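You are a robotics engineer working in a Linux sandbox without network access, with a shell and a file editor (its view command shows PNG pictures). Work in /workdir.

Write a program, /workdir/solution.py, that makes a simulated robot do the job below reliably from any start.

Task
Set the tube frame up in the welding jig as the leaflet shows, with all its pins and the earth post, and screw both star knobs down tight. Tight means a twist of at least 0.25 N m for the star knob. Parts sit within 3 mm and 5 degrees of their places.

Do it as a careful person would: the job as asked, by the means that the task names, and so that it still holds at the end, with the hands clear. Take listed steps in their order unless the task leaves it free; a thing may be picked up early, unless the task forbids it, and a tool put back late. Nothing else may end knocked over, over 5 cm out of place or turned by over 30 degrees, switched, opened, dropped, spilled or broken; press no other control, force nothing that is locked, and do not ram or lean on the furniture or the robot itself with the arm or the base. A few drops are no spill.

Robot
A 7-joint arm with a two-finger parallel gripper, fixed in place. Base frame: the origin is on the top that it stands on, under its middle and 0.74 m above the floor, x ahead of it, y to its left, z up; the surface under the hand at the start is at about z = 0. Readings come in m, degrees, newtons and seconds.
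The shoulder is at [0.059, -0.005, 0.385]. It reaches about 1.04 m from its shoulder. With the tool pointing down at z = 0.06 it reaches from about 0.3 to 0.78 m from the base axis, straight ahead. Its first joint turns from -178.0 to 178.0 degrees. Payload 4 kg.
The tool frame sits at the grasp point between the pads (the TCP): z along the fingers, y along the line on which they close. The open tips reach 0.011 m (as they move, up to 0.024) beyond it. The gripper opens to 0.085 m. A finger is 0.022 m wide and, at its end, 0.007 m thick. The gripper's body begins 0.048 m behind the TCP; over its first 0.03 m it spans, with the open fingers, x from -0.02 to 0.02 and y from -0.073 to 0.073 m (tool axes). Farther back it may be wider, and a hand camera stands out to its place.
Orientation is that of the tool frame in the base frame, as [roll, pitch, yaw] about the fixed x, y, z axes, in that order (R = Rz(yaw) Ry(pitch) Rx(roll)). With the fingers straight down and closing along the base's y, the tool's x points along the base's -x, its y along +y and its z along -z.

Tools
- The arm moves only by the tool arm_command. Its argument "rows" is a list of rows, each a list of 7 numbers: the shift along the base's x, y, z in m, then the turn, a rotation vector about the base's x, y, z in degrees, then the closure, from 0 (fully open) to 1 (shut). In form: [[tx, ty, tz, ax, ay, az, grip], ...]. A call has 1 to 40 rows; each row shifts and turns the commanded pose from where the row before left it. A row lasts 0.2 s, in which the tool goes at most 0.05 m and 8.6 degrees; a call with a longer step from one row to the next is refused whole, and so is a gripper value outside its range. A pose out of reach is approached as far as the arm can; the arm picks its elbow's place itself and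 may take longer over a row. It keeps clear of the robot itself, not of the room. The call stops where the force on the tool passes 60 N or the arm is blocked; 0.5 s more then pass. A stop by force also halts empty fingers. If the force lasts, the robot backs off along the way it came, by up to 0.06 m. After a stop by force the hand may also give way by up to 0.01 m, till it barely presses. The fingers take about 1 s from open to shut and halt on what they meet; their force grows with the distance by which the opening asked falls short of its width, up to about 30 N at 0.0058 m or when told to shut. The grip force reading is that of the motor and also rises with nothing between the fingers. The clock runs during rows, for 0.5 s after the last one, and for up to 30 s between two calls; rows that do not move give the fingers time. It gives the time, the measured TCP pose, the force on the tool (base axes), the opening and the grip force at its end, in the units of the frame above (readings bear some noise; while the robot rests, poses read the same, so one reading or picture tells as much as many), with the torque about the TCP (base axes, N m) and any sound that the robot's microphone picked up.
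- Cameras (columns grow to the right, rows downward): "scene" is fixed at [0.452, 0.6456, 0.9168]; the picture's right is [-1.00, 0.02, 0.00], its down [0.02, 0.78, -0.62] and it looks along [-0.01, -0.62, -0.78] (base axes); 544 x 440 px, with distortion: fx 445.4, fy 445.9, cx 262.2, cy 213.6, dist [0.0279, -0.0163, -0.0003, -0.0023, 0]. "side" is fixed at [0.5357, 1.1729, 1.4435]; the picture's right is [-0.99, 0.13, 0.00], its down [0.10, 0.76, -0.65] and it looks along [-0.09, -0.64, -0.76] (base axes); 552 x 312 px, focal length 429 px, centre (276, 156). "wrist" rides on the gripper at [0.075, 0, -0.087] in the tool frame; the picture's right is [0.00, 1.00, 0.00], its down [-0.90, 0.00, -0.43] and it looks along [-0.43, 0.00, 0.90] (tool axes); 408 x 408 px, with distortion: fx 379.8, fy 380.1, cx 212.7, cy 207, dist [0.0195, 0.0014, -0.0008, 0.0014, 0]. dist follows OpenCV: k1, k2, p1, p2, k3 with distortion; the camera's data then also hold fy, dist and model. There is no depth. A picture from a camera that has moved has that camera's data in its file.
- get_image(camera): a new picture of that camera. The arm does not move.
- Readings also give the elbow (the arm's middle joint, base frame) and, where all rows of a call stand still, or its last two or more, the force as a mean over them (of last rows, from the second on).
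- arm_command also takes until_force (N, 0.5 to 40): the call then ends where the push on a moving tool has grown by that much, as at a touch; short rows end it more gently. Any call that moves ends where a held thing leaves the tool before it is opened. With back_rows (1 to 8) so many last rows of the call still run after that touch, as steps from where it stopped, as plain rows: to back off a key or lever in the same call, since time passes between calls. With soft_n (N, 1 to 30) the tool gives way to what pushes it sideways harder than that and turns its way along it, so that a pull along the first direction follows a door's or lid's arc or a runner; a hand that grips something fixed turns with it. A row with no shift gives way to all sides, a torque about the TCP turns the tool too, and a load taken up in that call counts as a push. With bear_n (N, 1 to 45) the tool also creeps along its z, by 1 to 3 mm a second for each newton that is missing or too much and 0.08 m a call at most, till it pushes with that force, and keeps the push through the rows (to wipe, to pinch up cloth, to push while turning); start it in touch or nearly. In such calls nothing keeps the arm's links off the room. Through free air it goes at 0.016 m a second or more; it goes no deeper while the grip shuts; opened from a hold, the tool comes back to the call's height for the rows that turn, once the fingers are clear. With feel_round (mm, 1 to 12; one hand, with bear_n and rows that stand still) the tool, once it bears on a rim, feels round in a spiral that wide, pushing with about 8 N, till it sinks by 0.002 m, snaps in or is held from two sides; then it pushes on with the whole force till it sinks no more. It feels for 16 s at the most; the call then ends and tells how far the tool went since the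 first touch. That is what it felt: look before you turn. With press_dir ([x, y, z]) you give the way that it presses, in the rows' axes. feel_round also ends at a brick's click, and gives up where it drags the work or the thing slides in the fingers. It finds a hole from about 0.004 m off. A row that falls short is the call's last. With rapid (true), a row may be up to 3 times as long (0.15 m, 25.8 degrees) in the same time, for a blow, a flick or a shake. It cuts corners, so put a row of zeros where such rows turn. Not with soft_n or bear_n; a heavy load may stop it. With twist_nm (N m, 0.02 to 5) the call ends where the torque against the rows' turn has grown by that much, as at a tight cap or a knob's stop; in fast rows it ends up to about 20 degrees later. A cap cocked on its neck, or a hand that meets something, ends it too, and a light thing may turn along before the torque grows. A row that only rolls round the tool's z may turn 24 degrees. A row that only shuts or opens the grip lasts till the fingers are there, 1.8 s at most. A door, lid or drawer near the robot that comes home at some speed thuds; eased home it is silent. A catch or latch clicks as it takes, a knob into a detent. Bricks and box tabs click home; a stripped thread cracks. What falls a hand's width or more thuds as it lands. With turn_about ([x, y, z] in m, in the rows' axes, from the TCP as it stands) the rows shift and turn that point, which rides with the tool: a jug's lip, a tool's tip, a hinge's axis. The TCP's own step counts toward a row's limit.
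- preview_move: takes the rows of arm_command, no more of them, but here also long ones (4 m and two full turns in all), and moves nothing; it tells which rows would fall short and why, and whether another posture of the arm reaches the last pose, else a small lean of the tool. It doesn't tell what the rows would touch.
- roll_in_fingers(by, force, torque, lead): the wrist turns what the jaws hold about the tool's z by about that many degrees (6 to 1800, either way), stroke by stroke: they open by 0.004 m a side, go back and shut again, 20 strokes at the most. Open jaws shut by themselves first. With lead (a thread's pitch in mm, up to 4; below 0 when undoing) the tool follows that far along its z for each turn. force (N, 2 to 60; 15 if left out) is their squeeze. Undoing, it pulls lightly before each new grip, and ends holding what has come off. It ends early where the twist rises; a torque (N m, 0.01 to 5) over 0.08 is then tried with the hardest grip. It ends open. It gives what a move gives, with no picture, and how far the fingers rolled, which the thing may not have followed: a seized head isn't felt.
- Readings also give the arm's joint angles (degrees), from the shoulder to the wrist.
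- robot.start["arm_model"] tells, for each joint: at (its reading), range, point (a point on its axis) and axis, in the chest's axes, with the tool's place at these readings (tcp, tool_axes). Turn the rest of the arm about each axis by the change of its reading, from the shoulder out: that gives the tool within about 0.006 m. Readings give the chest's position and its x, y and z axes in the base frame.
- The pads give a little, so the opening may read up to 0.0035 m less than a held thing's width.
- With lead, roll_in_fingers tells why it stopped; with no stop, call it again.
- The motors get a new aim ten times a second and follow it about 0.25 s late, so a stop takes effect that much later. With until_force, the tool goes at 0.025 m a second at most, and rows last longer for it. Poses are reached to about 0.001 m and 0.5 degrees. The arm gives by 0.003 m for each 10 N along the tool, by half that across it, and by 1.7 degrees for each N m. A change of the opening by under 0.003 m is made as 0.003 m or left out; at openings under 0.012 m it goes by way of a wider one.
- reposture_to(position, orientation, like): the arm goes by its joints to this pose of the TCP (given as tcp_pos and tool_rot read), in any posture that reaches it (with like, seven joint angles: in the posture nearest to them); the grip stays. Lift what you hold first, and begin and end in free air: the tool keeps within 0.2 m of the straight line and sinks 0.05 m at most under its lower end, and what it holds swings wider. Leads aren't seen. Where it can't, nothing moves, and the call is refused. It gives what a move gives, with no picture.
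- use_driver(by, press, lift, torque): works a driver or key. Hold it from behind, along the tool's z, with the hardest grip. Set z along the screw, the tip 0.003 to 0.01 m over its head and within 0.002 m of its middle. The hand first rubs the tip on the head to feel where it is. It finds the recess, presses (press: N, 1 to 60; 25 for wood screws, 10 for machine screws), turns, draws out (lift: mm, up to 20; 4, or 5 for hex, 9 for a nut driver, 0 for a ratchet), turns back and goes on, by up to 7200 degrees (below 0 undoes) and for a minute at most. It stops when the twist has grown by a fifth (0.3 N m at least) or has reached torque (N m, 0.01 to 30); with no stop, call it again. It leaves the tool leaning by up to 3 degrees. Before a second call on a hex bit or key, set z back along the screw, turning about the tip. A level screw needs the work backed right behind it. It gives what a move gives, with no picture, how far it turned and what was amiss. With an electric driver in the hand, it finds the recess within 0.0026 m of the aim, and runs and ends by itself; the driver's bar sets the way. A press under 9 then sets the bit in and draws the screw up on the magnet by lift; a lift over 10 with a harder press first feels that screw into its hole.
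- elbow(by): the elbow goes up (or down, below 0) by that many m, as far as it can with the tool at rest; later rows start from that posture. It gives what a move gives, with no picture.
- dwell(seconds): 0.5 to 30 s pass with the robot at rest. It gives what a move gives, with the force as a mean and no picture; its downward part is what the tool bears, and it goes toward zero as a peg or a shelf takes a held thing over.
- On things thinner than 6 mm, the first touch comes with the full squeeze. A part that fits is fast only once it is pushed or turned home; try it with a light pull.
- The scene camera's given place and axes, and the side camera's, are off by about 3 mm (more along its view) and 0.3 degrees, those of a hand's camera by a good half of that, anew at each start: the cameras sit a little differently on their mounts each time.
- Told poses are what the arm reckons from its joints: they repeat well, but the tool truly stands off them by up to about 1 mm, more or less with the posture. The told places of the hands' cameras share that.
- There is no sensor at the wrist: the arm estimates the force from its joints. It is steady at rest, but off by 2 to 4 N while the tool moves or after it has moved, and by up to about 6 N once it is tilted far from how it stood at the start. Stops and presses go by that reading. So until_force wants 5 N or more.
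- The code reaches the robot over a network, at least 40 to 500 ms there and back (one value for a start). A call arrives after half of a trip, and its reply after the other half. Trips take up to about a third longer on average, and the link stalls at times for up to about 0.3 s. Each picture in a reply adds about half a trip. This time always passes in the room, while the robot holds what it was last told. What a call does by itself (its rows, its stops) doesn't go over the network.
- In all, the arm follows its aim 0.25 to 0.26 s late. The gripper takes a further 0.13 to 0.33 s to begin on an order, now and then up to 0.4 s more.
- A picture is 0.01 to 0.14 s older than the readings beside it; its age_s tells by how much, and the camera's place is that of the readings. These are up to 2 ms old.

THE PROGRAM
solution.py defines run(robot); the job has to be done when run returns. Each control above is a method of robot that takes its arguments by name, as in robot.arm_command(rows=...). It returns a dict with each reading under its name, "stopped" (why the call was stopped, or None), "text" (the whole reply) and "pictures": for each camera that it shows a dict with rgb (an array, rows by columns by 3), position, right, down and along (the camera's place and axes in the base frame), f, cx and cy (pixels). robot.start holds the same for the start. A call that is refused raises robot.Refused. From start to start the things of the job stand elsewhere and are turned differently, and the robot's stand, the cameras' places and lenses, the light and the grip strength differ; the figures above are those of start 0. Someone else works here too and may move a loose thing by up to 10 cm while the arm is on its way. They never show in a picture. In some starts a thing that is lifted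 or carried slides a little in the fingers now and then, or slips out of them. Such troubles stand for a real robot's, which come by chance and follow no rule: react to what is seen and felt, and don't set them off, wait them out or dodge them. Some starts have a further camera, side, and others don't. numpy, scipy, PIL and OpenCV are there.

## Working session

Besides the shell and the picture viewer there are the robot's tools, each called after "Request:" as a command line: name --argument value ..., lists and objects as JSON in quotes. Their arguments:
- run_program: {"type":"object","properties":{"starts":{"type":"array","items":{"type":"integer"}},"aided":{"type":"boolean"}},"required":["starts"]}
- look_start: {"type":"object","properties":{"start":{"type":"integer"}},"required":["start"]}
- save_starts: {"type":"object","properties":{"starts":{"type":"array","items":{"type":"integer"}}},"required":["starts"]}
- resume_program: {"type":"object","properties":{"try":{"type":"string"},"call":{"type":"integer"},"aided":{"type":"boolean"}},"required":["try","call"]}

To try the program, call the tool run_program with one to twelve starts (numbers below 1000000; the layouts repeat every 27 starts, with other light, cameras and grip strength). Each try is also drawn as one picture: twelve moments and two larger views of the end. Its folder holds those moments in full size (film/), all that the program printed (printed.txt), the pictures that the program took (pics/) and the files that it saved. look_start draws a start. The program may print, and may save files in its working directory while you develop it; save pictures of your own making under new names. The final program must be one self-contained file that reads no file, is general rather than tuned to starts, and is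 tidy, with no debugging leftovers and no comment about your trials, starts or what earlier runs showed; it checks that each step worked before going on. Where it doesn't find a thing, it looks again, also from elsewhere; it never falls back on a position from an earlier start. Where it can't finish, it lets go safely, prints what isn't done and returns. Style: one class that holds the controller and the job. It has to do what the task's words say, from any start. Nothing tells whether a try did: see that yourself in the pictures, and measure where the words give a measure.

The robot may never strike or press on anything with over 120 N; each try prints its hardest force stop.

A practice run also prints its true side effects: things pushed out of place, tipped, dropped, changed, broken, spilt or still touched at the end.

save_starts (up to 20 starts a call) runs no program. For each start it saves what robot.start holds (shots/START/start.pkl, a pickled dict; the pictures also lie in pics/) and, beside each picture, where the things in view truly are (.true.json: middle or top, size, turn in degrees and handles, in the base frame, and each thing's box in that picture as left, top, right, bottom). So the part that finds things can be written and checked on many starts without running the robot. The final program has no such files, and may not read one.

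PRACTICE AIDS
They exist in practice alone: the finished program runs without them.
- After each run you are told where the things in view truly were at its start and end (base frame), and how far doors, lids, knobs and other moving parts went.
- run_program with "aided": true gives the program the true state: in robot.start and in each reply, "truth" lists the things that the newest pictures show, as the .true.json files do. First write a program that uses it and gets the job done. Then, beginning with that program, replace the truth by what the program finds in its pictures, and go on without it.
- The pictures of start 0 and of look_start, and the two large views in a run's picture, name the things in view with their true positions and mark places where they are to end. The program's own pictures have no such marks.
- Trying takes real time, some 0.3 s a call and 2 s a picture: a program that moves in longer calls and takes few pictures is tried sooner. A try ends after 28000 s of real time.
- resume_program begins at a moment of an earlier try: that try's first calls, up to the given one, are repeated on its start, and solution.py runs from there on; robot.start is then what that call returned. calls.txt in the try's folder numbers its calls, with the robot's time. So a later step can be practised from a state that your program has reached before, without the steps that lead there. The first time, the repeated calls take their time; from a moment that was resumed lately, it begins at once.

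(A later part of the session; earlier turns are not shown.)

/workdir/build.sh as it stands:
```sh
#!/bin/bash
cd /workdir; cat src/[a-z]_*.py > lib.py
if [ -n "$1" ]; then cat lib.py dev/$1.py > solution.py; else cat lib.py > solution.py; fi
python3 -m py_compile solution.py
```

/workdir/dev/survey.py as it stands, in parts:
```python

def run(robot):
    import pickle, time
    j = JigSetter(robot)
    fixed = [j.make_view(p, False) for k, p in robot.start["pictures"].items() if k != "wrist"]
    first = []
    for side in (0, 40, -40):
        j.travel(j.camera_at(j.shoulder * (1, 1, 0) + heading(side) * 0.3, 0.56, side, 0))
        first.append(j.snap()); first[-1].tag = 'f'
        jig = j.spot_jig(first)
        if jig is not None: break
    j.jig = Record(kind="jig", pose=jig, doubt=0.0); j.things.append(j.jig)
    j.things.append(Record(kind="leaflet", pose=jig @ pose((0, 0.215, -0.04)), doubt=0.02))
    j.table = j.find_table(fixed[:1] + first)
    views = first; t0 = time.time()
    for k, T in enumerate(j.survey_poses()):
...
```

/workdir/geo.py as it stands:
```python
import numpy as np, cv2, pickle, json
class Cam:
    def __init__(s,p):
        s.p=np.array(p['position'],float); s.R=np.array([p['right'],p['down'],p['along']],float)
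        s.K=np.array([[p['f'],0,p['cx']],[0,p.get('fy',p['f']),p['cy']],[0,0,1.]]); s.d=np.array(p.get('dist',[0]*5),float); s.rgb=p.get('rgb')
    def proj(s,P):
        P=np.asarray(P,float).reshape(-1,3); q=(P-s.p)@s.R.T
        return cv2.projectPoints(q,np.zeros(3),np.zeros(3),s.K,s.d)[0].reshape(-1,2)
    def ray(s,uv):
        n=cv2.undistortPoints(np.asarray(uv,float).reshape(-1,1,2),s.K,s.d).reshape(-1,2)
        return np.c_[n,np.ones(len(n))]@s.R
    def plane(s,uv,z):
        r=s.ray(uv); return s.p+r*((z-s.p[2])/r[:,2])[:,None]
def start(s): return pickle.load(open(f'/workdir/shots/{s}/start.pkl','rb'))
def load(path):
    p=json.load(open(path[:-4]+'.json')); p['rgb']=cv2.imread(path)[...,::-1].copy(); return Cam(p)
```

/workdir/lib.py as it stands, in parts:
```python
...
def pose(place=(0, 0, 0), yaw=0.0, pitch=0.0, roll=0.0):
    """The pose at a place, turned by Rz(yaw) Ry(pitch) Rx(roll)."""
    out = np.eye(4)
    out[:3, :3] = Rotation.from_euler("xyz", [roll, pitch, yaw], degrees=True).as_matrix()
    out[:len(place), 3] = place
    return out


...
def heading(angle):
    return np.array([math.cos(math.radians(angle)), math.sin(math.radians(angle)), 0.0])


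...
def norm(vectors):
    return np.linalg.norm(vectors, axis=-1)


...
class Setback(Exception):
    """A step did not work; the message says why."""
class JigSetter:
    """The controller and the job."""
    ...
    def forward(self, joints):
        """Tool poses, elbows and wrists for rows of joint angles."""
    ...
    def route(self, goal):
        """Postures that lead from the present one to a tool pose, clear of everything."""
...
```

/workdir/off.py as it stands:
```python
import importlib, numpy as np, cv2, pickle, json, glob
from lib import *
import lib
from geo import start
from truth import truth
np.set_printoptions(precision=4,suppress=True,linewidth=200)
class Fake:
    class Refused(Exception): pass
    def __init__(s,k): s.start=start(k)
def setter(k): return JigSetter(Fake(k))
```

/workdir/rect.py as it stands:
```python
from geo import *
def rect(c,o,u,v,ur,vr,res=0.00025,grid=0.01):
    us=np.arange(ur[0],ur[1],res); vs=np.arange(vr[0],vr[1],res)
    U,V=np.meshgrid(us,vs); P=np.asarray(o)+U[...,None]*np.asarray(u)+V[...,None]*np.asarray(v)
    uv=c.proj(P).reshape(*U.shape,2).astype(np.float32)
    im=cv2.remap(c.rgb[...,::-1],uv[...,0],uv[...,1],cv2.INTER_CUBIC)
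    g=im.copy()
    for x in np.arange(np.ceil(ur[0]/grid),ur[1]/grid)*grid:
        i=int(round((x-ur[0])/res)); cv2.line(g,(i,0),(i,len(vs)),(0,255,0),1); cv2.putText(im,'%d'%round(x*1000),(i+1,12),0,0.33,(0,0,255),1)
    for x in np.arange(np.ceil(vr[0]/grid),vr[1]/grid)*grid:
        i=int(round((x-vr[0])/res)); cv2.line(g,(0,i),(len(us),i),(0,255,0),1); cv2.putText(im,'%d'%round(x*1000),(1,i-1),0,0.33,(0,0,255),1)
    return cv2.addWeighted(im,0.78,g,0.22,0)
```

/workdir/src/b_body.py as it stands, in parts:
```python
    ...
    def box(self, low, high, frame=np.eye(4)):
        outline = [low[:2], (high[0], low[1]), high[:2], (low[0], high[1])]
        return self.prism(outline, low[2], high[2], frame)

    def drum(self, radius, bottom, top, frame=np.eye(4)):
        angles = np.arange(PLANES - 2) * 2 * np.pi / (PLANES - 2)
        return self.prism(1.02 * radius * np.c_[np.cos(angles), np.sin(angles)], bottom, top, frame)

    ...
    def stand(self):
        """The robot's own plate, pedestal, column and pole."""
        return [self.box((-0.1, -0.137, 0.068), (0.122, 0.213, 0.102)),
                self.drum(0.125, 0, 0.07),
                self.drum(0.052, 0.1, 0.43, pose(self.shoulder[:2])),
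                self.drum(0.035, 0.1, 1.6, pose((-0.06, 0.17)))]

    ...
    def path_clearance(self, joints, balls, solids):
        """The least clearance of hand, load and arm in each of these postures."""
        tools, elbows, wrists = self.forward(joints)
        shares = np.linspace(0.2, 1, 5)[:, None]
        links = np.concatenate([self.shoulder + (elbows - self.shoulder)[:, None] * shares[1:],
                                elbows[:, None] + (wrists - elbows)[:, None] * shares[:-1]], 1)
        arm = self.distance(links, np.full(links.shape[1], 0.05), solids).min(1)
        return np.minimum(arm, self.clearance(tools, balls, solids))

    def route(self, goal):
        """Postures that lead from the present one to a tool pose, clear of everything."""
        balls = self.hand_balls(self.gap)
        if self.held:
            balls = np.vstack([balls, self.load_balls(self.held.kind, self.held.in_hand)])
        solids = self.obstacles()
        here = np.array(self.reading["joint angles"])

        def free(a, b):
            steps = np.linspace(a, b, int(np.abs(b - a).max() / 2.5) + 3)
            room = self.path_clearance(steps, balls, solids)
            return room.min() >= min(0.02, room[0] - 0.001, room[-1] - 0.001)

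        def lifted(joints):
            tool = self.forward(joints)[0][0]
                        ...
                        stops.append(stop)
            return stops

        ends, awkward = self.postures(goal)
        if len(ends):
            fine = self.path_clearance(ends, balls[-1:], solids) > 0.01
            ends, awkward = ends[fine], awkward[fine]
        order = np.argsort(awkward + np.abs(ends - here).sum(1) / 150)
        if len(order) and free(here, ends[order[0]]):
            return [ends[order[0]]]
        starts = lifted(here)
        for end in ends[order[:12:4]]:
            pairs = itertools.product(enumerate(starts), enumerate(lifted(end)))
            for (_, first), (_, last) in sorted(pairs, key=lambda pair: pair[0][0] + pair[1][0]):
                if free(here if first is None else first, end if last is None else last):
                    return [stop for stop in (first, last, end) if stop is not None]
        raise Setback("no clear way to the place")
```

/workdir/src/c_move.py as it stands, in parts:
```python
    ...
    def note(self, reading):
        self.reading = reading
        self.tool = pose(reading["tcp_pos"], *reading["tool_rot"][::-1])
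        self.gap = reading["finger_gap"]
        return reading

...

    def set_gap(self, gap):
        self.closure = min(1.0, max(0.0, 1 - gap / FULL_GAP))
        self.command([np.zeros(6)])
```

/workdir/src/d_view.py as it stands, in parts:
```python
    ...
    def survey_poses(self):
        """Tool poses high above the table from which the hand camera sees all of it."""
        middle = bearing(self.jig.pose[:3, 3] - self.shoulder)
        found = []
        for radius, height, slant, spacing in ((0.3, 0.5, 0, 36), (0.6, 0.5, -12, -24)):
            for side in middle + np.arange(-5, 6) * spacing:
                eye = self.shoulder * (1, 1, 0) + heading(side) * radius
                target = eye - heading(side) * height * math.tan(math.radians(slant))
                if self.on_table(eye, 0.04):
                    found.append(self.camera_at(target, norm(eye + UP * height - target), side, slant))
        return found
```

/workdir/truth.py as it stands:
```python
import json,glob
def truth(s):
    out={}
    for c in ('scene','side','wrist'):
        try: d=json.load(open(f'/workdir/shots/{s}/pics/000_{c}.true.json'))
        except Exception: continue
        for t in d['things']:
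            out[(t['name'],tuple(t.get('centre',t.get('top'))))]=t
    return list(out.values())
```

```bash
cd /workdir; python3 - <<'E'
from off import *
from rect import rect
from geo import Cam
ims=[]
for s,k in ((17,'scene'),(11,'side'),(15,'side'),(26,'side')):
    c=Cam(start(s)['pictures'][k]); d=np.array([-0.06,0.17,0])-c.p; d[2]=0; d/=np.linalg.norm(d); u=np.cross(d,[0,0,1])
    ims.append(rect(c,[-0.06,0.17,0],u,[0,0,-1],(-0.3,0.3),(-1.3,0.0),0.002,0.1))
cv2.imwrite('v/a.png',np.hstack(ims))
for s in (0,5):
    d=pickle.load(open(f'runs/007_start{s}/survey.pkl','rb')); j=setter(s); jig=d['jig']
    j.jig=Record(kind='jig',pose=jig,doubt=0.); j.things=[j.jig]; j.table=d['table']
    for T in [d['views'][0].tool]+j.survey_poses()[:8]:
        r=j.route(T); j.reading=dict(j.reading); j.reading['joint angles']=r[-1]; print(np.round(r),j.forward(r[-1])[1])
E
head -12 runs/007_start0/calls.txt
```

```text
[[ -1. -25.   0. 122.  -0.  57.   1.]] [[-0.1173 -0.0035  0.7664]]
[[   0.   -4.    0.   58.    0.  100.    0.]
 [-154.  -22.    0.  132.   -0.   45.    0.]] [[0.2022 0.0743 0.7738]]
[[-118.  -22.    0.  132.   -0.   45.    0.]] [[0.1314 0.1437 0.7738]]
[[-94. -23.  -7. 132.  -7.  45.   9.]] [[0.0659 0.1627 0.7728]]
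[[-102.   -9.  -15.   75.   -4.   88.    4.]
 [ -24.   -9.   16.   74.    5.   89.   -4.]
 [ -23.  -23.   13.  132.   13.   46.  -16.]] [[-0.0944  0.061   0.7715]]
[[  1. -23.   7. 132.   6.  45.  -8.]] [[-0.1011 -0.0091  0.7734]]
[[ 37. -23.   7. 132.   6.  45.  -8.]] [[-0.065  -0.1022  0.7734]]
[[ 73. -23.   7. 132.   6.  45.  -8.]] [[ 0.019  -0.1562  0.7734]]
[[ 38.  18.  -0. 101.  -0.  23.   0.]] [[0.1665 0.0759 0.7848]]
[[  0. -25.   0. 122.   0.  58.  -0.]] [[-0.1146 -0.0069  0.7677]]
[[  1. -18.   0.  92.   0.  80.  -1.]
 [-85.  -8.   0.  74.   0.  88.  -1.]
 [-86. -22.   0. 132.   0.  45.  -0.]] [[0.0428 0.1584 0.7743]]
[[-85.  -8.   0.  74.   0.  88.  -1.]
 [-28.  -8.  16.  74.   5.  89.  -5.]
 [-27. -23.  13. 132.  13.  46. -17.]] [[-0.0899  0.0694  0.7719]]
[[ -2. -23.   7. 132.   7.  45.  -9.]] [[-0.1006  0.0004  0.7738]]
[[ 34. -23.   7. 132.   7.  45.  -9.]] [[-0.0701 -0.094   0.7738]]
[[ 70. -23.   7. 132.   7.  45.  -9.]] [[ 0.01   -0.1525  0.7738]]
[[106. -23.   7. 132.   7.  45.  -9.]] [[ 0.1092 -0.1527  0.7738]]
[[116.  -9.  16.  74.   5.  89.  -5.]
 [ 94.  -4.   0.  79.   0.  68.  -0.]
 [ 94.  18.  -0. 101.  -0.  23.  -0.]] [[0.0561 0.1312 0.7846]]
[[ 70.  18.  -0. 101.  -0.  23.  -0.]] [[0.1098 0.1214 0.7846]]
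1 7.8 s reposture_to
2 7.9 s get_image
3 10.4 s reposture_to
4 12.5 s reposture_to
5 15.7 s reposture_to
6 18.6 s reposture_to
7 20.5 s reposture_to
8 24.2 s reposture_to
9 27.5 s reposture_to
10 27.6 s get_image
11 29.6 s reposture_to
12 29.6 s get_image
```

View /workdir/v/a.png

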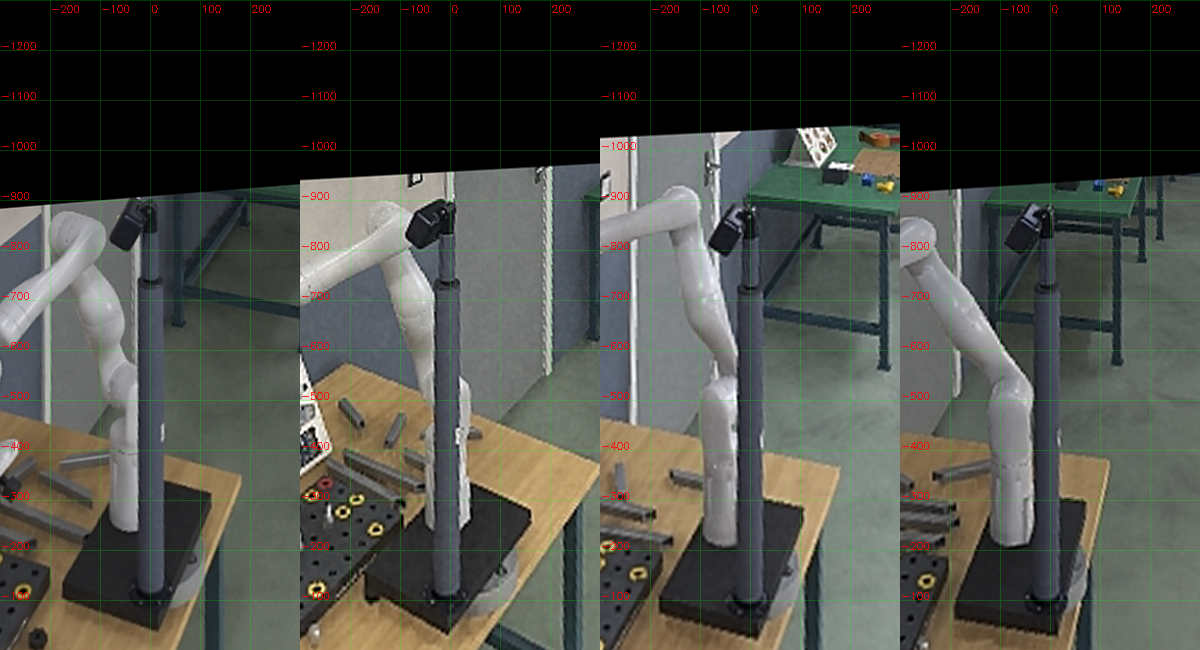

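```bash
cd /workdir; python3 - <<'E'
p='/workdir/src/b_body.py'; s=open(p).read()
s=s.replace('''                self.drum(0.035, 0.1, 1.6, pose((-0.06, 0.17)))]''','''                self.drum(0.035, 0.1, 0.92, pose((-0.06, 0.17))),
                self.box((-0.1, 0.105, 0.76), (0.045, 0.235, 0.93))]''')
s=s.replace('own plate, pedestal, column and pole."""','own plate, pedestal, column, and its pole with the head."""')
s=s.replace("np.full(links.shape[1], 0.05)","np.array([0.05, 0.05, 0.055, 0.07] + [0.05] * 4)")
s=s.replace('''    def route(self, goal):
        """Postures that lead from the present one to a tool pose, clear of everything."""''','''    def route(self, goal, skip=0):
        """Postures that lead to a tool pose clear of everything, but for the first few ways."""''')
old=s[s.index("        if len(order) and free(here"):s.index('        raise Setback("no clear way')]
new='''        starts = None
        for end in ends[order[:12:3]]:
            if free(here, end):
                if skip == 0:
                    return [end]
                skip -= 1
            starts = starts or lifted(here)
            pairs = itertools.product(enumerate(starts), enumerate(lifted(end)))
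            for (_, first), (_, last) in sorted(pairs, key=lambda pair: pair[0][0] + pair[1][0])[1:]:
                if free(here if first is None else first, end if last is None else last):
                    if skip == 0:
                        return [stop for stop in (first, last, end) if stop is not None]
                    skip -= 1
                    break
'''
s=s.replace(old,new)
open(p,'w').write(s)
p='/workdir/src/c_move.py'; s=open(p).read()
old=s[s.index('        here = np.array(self.reading["joint angles"])'):s.index("    def set_gap")]
new='''        for attempt in range(4):
            here = np.array(self.reading["joint angles"])
            stops = []
            for stop in self.route(goal, attempt):
                count = math.ceil(max(np.abs(stop - here) / (60, 60, 60, 60, 90, 60, 360)))
                stops += list(np.linspace(here, stop, max(count, 1) + 1)[1:])
                here = stop
            tools = list(self.forward(stops)[0][:-1]) + [goal]
            if all(self.repose(tool, stop) for tool, stop in zip(tools, stops)):
                return
        raise Setback("the arm found no way to the place")

    def repose(self, tool, joints):
        """One stretch of a way by the joints. Tells whether the robot took it."""
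        angles = Rotation.from_matrix(tool[:3, :3]).as_euler("xyz", degrees=True)
        try:
            self.note(self.robot.reposture_to(position=tool[:3, 3].tolist(),
                                              orientation=angles.tolist(), like=joints.tolist()))
        except self.robot.Refused:
            return False
        if self.reading["stopped"]:
            self.aim = self.tool
            raise Setback(f"the arm was stopped: {self.reading['stopped']}")
        self.aim = tool
        return True

'''
open(p,'w').write(s.replace(old,new))
p='/workdir/src/d_view.py'; s=open(p).read()
s=s.replace("((0.3, 0.5, 0, 36), (0.6, 0.5, -12, -24))","((0.38, 0.5, 10, 34), (0.62, 0.5, -10, -24))")
open(p,'w').write(s)
p='/workdir/dev/survey.py'; s=open(p).read()
s=s.replace("heading(side) * 0.3, 0.56, side, 0)","heading(side) * 0.29, 0.55, side, 10)")
s=s.replace("def run(robot):","""_rep = JigSetter.repose
def rep(self, tool, joints):
    q = self.reading['joint angles']; ok = _rep(self, tool, joints)
    if not ok: print('REFUSED', q, np.round(joints))
    return ok
JigSetter.repose = rep


def run(robot):""")
open(p,'w').write(s)
E
./build.sh survey
```

```text
(no output)
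```

Request:
run_program --starts '[0,8,12,17,24,25]'

```text
start 0: the program ran to its end; ended at 76 s after 37 calls; force stops 0; side effects: none; picture: runs/008_start0/film.png
truly, at the start (base frame, m): short mitred tube middle [0.094, -0.335, 0.013], turned -47.0 degrees; long mitred tube middle [0.381, -0.2, 0.013], turned -134.0 degrees; cross tube middle [-0.068, -0.402, 0.013], turned 139.0 degrees; clamp bar middle [0.544, 0.05, 0.006], turned -43.0 degrees; short mitred tube middle [0.072, -0.426, 0.013], turned -41.0 degrees; long mitred tube middle [0.119, -0.248, 0.013], turned -44.0 degrees; cross tube middle [0.255, -0.479, 0.013], turned 47.0 degrees; clamp bar middle [0.777, 0.012, 0.006], turned 131.0 degrees; stop pin middle [0.421, 0.134, 0.02], turned 75.0 degrees; stop pin middle [0.453, 0.229, 0.02], turned 43.0 degrees; stop pin middle [0.533, 0.331, 0.02], turned -121.0 degrees; stop pin middle [0.692, -0.085, 0.02], turned 52.0 degrees; stop pin middle [0.739, -0.122, 0.02], turned 40.0 degrees; stop pin middle [0.541, 0.132, 0.02], turned -27.0 degrees; stop pin middle [0.329, 0.196, 0.02], turned 142.0 degrees; stop pin middle [0.346, 0.3, 0.02], turned 56.0 degrees
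truly, at the end (base frame, m): short mitred tube middle [0.094, -0.335, 0.013], turned -47.0 degrees; long mitred tube middle [0.381, -0.2, 0.013], turned -134.0 degrees; cross tube middle [-0.068, -0.402, 0.013], turned 139.0 degrees; clamp bar middle [0.544, 0.05, 0.006], turned -43.0 degrees; short mitred tube middle [0.072, -0.426, 0.013], turned -41.0 degrees; long mitred tube middle [0.119, -0.248, 0.013], turned -44.0 degrees; cross tube middle [0.255, -0.479, 0.013], turned 47.0 degrees; clamp bar middle [0.777, 0.012, 0.006], turned 131.0 degrees; stop pin middle [0.421, 0.134, 0.02], turned 75.0 degrees; stop pin middle [0.453, 0.229, 0.02], turned 43.0 degrees; stop pin middle [0.533, 0.331, 0.02], turned -121.0 degrees; stop pin middle [0.692, -0.085, 0.02], turned 52.0 degrees; stop pin middle [0.739, -0.122, 0.02], turned 40.0 degrees; stop pin middle [0.541, 0.132, 0.02], turned -27.0 degrees; stop pin middle [0.329, 0.196, 0.02], turned 142.0 degrees; stop pin middle [0.346, 0.3, 0.02], turned 56.0 degrees
skip 0 no clear way to the place
skip 1 no clear way to the place
views 17 real 54

start 8: the program ran to its end; ended at 83 s after 36 calls; force stops 0; side effects: none; picture: runs/008_start8/film.png
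truly, at the start (base frame, m): short mitred tube middle [0.13, -0.357, 0.013], turned -49.0 degrees; long mitred tube middle [0.175, -0.234, 0.013], turned -41.0 degrees; cross tube middle [-0.01, -0.236, 0.013], turned 105.0 degrees; clamp bar middle [0.593, 0.082, 0.006], turned -45.0 degrees; short mitred tube middle [0.107, -0.434, 0.013], turned -43.0 degrees; long mitred tube middle [0.146, -0.291, 0.013], turned -46.0 degrees; cross tube middle [0.335, -0.494, 0.013], turned 67.0 degrees; clamp bar middle [0.797, 0.002, 0.006], turned 179.0 degrees; stop pin middle [0.314, 0.198, 0.02], turned 146.0 degrees; stop pin middle [0.325, 0.068, 0.02], turned -26.0 degrees; stop pin middle [0.399, 0.157, 0.02], turned -87.0 degrees; stop pin middle [0.578, 0.344, 0.02], turned -113.0 degrees; stop pin middle [0.53, 0.031, 0.012], turned -161.0 degrees; stop pin middle [0.441, 0.222, 0.02], turned 163.0 degrees; stop pin middle [0.713, 0.325, 0.02], turned 142.0 degrees; stop pin middle [0.556, -0.107, 0.02], turned -92.0 degrees
truly, at the end (base frame, m): short mitred tube middle [0.13, -0.357, 0.013], turned -49.0 degrees; long mitred tube middle [0.175, -0.234, 0.013], turned -41.0 degrees; cross tube middle [-0.01, -0.236, 0.013], turned 105.0 degrees; clamp bar middle [0.593, 0.082, 0.006], turned -45.0 degrees; short mitred tube middle [0.107, -0.434, 0.013], turned -43.0 degrees; long mitred tube middle [0.146, -0.291, 0.013], turned -46.0 degrees; cross tube middle [0.335, -0.494, 0.013], turned 67.0 degrees; clamp bar middle [0.797, 0.002, 0.006], turned 179.0 degrees; stop pin middle [0.314, 0.198, 0.02], turned 146.0 degrees; stop pin middle [0.325, 0.068, 0.02], turned -26.0 degrees; stop pin middle [0.399, 0.157, 0.02], turned -87.0 degrees; stop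 pin middle [0.578, 0.344, 0.02], turned -113.0 degrees; stop pin middle [0.53, 0.031, 0.012], turned -161.0 degrees; stop pin middle [0.441, 0.222, 0.02], turned 163.0 degrees; stop pin middle [0.713, 0.325, 0.02], turned 142.0 degrees; stop pin middle [0.556, -0.107, 0.02], turned -92.0 degrees
skip 0 no clear way to the place
views 17 real 59

start 12: the program ran to its end; ended at 66 s after 23 calls; force stops 0; side effects: none; picture: runs/008_start12/film.png
truly, at the start (base frame, m): short mitred tube middle [0.24, -0.548, 0.013], turned 64.0 degrees; long mitred tube middle [0.123, -0.239, 0.013], turned -40.0 degrees; cross tube middle [-0.075, -0.478, 0.013], turned 144.0 degrees; clamp bar middle [0.667, -0.064, 0.006], turned -24.0 degrees; short mitred tube middle [0.02, -0.417, 0.013], turned -42.0 degrees; long mitred tube middle [0.097, -0.374, 0.013], turned -38.0 degrees; cross tube middle [0.03, -0.592, 0.013], turned -108.0 degrees; clamp bar middle [0.751, -0.004, 0.006], turned -32.0 degrees; stop pin middle [0.648, 0.266, 0.02], turned -111.0 degrees; stop pin middle [0.474, 0.052, 0.02], turned 5.0 degrees; stop pin middle [0.444, 0.334, 0.02], turned 10.0 degrees; stop pin middle [0.546, 0.113, 0.02], turned -169.0 degrees; stop pin middle [0.629, 0.319, 0.02], turned -104.0 degrees; stop pin middle [0.457, -0.132, 0.02], turned -92.0 degrees; stop pin middle [0.499, 0.426, 0.02], turned -1.0 degrees; stop pin middle [0.493, -0.082, 0.02], turned -173.0 degrees
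truly, at the end (base frame, m): short mitred tube middle [0.24, -0.548, 0.013], turned 64.0 degrees; long mitred tube middle [0.123, -0.239, 0.013], turned -40.0 degrees; cross tube middle [-0.075, -0.478, 0.013], turned 144.0 degrees; clamp bar middle [0.667, -0.064, 0.006], turned -24.0 degrees; short mitred tube middle [0.02, -0.417, 0.013], turned -42.0 degrees; long mitred tube middle [0.097, -0.374, 0.013], turned -38.0 degrees; cross tube middle [0.03, -0.592, 0.013], turned -108.0 degrees; clamp bar middle [0.751, -0.004, 0.006], turned -32.0 degrees; stop pin middle [0.648, 0.266, 0.02], turned -111.0 degrees; stop pin middle [0.474, 0.052, 0.02], turned 5.0 degrees; stop pin middle [0.444, 0.334, 0.02], turned 10.0 degrees; stop pin middle [0.546, 0.113, 0.02], turned -169.0 degrees; stop pin middle [0.629, 0.319, 0.02], turned -104.0 degrees; stop pin middle [0.457, -0.132, 0.02], turned -92.0 degrees; stop pin middle [0.499, 0.426, 0.02], turned -1.0 degrees; stop pin middle [0.493, -0.082, 0.02], turned -173.0 degrees
skip 1 no clear way to the place
skip 5 no clear way to the place
skip 6 no clear way to the place
skip 7 no clear way to the place
skip 8 no clear way to the place
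skip 9 no clear way to the place
skip 10 no clear way to the place
skip 11 no clear way to the place
skip 12 no clear way to the place
skip 13 no clear way to the place
skip cal 0 no clear way to the place
skip cal 120 no clear way to the place
views 8 real 41

start 17: the program ran to its end; ended at 85 s after 43 calls; force stops 0; side effects: none; picture: runs/008_start17/film.png
truly, at the start (base frame, m): short mitred tube middle [0.269, -0.249, 0.013], turned -146.0 degrees; long mitred tube middle [0.408, 0.056, 0.013], turned -1.0 degrees; cross tube middle [0.425, -0.123, 0.013], turned -105.0 degrees; clamp bar middle [0.398, 0.539, 0.006], turned -1.0 degrees; short mitred tube middle [0.284, -0.134, 0.013], turned 168.0 degrees; long mitred tube middle [0.291, -0.017, 0.013], turned -5.0 degrees; cross tube middle [0.627, 0.005, 0.013], turned 1.0 degrees; clamp bar middle [0.126, 0.732, 0.006], turned 159.0 degrees; stop pin middle [0.36, 0.488, 0.02], turned 73.0 degrees; stop pin middle [0.568, 0.75, 0.02], turned 155.0 degrees; stop pin middle [0.601, 0.608, 0.02], turned -101.0 degrees; stop pin middle [0.415, 0.777, 0.02], turned -8.0 degrees; stop pin middle [0.466, 0.599, 0.02], turned -153.0 degrees; stop pin middle [0.243, 0.577, 0.02], turned 128.0 degrees; stop pin middle [0.163, 0.46, 0.02], turned 56.0 degrees; stop pin middle [0.31, 0.488, 0.02], turned -122.0 degrees
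truly, at the end (base frame, m): short mitred tube middle [0.269, -0.249, 0.013], turned -146.0 degrees; long mitred tube middle [0.408, 0.056, 0.013], turned -1.0 degrees; cross tube middle [0.425, -0.123, 0.013], turned -105.0 degrees; clamp bar middle [0.398, 0.539, 0.006], turned -1.0 degrees; short mitred tube middle [0.284, -0.134, 0.013], turned 168.0 degrees; long mitred tube middle [0.291, -0.017, 0.013], turned -5.0 degrees; cross tube middle [0.627, 0.005, 0.013], turned 1.0 degrees; clamp bar middle [0.126, 0.732, 0.006], turned 159.0 degrees; stop pin middle [0.36, 0.488, 0.02], turned 73.0 degrees; stop pin middle [0.568, 0.75, 0.02], turned 155.0 degrees; stop pin middle [0.601, 0.608, 0.02], turned -101.0 degrees; stop pin middle [0.415, 0.777, 0.02], turned -8.0 degrees; stop pin middle [0.466, 0.599, 0.02], turned -153.0 degrees; stop pin middle [0.243, 0.577, 0.02], turned 128.0 degrees; stop pin middle [0.163, 0.46, 0.02], turned 56.0 degrees; stop pin middle [0.31, 0.488, 0.02], turned -122.0 degrees
REFUSED [159.6, -19.5, 58.1, 118.3, 25.0, 59.1, -28.4] [143.   6.  70.  59.  -8. 103.   7.]
REFUSED [159.6, -19.5, 58.1, 118.3, 25.0, 59.1, -28.4] [143.   6.  70.  59.  -8. 103.   7.]
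REFUSED [113.8, -16.2, 18.0, 103.5, 12.1, 64.7, -15.8] [ 64. -13. -25.  89.  -3.  69.  -1.]
skip 5 no clear way to the place
skip 6 no clear way to the place
views 16 real 53

start 24: the program ran to its end; ended at 89 s after 49 calls; force stops 0; side effects: none; picture: runs/008_start24/film.png
truly, at the start (base frame, m): short mitred tube middle [0.2, -0.229, 0.013], turned -10.0 degrees; long mitred tube middle [0.314, -0.099, 0.013], turned 1.0 degrees; cross tube middle [0.373, -0.284, 0.013], turned 0.0 degrees; clamp bar middle [0.416, 0.301, 0.006], turned -76.0 degrees; short mitred tube middle [0.2, -0.302, 0.013], turned 8.0 degrees; long mitred tube middle [0.287, -0.167, 0.013], turned -1.0 degrees; cross tube middle [0.549, -0.254, 0.013], turned -122.0 degrees; clamp bar middle [0.387, 0.437, 0.006], turned -168.0 degrees; stop pin middle [0.175, 0.689, 0.02], turned -89.0 degrees; stop pin middle [0.604, 0.513, 0.02], turned 154.0 degrees; stop pin middle [0.592, 0.388, 0.02], turned 168.0 degrees; stop pin middle [0.314, 0.615, 0.02], turned 42.0 degrees; stop pin middle [0.486, 0.528, 0.02], turned -42.0 degrees; stop pin middle [0.517, 0.341, 0.02], turned -60.0 degrees; stop pin middle [0.167, 0.45, 0.02], turned 175.0 degrees; stop pin middle [0.247, 0.344, 0.02], turned -135.0 degrees
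truly, at the end (base frame, m): short mitred tube middle [0.2, -0.229, 0.013], turned -10.0 degrees; long mitred tube middle [0.314, -0.099, 0.013], turned 1.0 degrees; cross tube middle [0.373, -0.284, 0.013], turned 0.0 degrees; clamp bar middle [0.416, 0.301, 0.006], turned -76.0 degrees; short mitred tube middle [0.2, -0.302, 0.013], turned 8.0 degrees; long mitred tube middle [0.287, -0.167, 0.013], turned -1.0 degrees; cross tube middle [0.549, -0.254, 0.013], turned -122.0 degrees; clamp bar middle [0.387, 0.437, 0.006], turned -168.0 degrees; stop pin middle [0.175, 0.689, 0.02], turned -89.0 degrees; stop pin middle [0.604, 0.513, 0.02], turned 154.0 degrees; stop pin middle [0.592, 0.388, 0.02], turned 168.0 degrees; stop pin middle [0.314, 0.615, 0.02], turned 42.0 degrees; stop pin middle [0.486, 0.528, 0.02], turned -42.0 degrees; stop pin middle [0.517, 0.341, 0.02], turned -60.0 degrees; stop pin middle [0.167, 0.45, 0.02], turned 175.0 degrees; stop pin middle [0.247, 0.344, 0.02], turned -135.0 degrees
skip 6 no clear way to the place
REFUSED [76.5, -7.6, -2.3, 96.1, 3.7, 64.1, -5.3] [ 33.  -4. -46.  75.  -5.  73.   4.]
REFUSED [76.5, -7.6, -2.3, 96.1, 3.7, 64.1, -5.3] [ 33.  -4. -46.  74.  -5.  73.   4.]
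REFUSED [76.5, -7.6, -2.3, 96.1, 3.7, 64.1, -5.3] [ 32.  -4. -47.  75.  -5.  72.   4.]
skip 7 no clear way to the place
REFUSED [76.5, -7.6, -2.3, 96.1, 3.7, 64.1, -5.3] [80. -6.  0. 82.  4. 77. -5.]
REFUSED [76.5, -7.6, -2.3, 96.1, 3.7, 64.1, -5.3] [80. -6.  0. 82.  4. 77. -5.]
REFUSED [76.5, -7.6, -2.3, 96.1, 3.7, 64.1, -5.3] [80. -6.  0. 82.  4. 77. -5.]
skip 8 no clear way to the place
REFUSED [76.5, -7.6, -2.3, 96.1, 3.7, 64.1, -5.3] [80. -6.  0. 82.  4. 77. -5.]
views 16 real 63

start 25: the program crashed; ended at 0 s after 0 calls; force stops 0; side effects: none; picture: runs/008_start25/film.png
truly, at the start (base frame, m): short mitred tube middle [0.213, -0.261, 0.013], turned -2.0 degrees; long mitred tube middle [0.398, -0.158, 0.013], turned 0.0 degrees; cross tube middle [0.501, -0.386, 0.013], turned 74.0 degrees; clamp bar middle [0.403, 0.342, 0.006], turned 1.0 degrees; short mitred tube middle [0.288, -0.42, 0.013], turned 149.0 degrees; long mitred tube middle [0.387, -0.201, 0.013], turned -1.0 degrees; cross tube middle [0.604, -0.228, 0.013], turned 52.0 degrees; clamp bar middle [0.48, 0.398, 0.006], turned -4.0 degrees; stop pin middle [0.084, 0.507, 0.02], turned 79.0 degrees; stop pin middle [0.281, 0.567, 0.012], turned -174.0 degrees; stop pin middle [0.196, 0.606, 0.02], turned 42.0 degrees; stop pin middle [0.46, 0.599, 0.02], turned 10.0 degrees; stop pin middle [0.482, 0.228, 0.02], turned -45.0 degrees; stop pin middle [0.36, 0.512, 0.026], turned 96.0 degrees; stop pin middle [0.199, 0.451, 0.02], turned -9.0 degrees; stop pin middle [0.15, 0.284, 0.02], turned -113.0 degrees
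truly, at the end (base frame, m): short mitred tube middle [0.213, -0.261, 0.013], turned -2.0 degrees; long mitred tube middle [0.398, -0.158, 0.013], turned 0.0 degrees; cross tube middle [0.501, -0.386, 0.013], turned 74.0 degrees; clamp bar middle [0.403, 0.342, 0.006], turned 1.0 degrees; short mitred tube middle [0.288, -0.42, 0.013], turned 149.0 degrees; long mitred tube middle [0.387, -0.201, 0.013], turned -1.0 degrees; cross tube middle [0.604, -0.228, 0.013], turned 52.0 degrees; clamp bar middle [0.48, 0.398, 0.006], turned -4.0 degrees; stop pin middle [0.084, 0.507, 0.02], turned 79.0 degrees; stop pin middle [0.281, 0.567, 0.012], turned -174.0 degrees; stop pin middle [0.196, 0.606, 0.02], turned 42.0 degrees; stop pin middle [0.46, 0.599, 0.02], turned 10.0 degrees; stop pin middle [0.482, 0.228, 0.02], turned -45.0 degrees; stop pin middle [0.36, 0.512, 0.026], turned 96.0 degrees; stop pin middle [0.199, 0.451, 0.02], turned -9.0 degrees; stop pin middle [0.15, 0.284, 0.02], turned -113.0 degrees
Traceback (most recent call last):
  File "solution.py", line 574, in run
    j.travel(j.camera_at(j.shoulder * (1, 1, 0) + heading(side) * 0.29, 0.55, side, 10))
    ~~~~~~~~^^^^^^^^^^^^^^^^^^^^^^^^^^^^^^^^^^^^^^^^^^^^^^^^^^^^^^^^^^^^^^^^^^^^^^^^^^^^
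  File "solution.py", line 388, in travel
    for stop in self.route(goal, attempt):
                ~~~~~~~~~~^^^^^^^^^^^^^^^
  File "solution.py", line 356, in route
    raise Setback("no clear way to the place")
<run_path>.Setback: no clear way to the place
```

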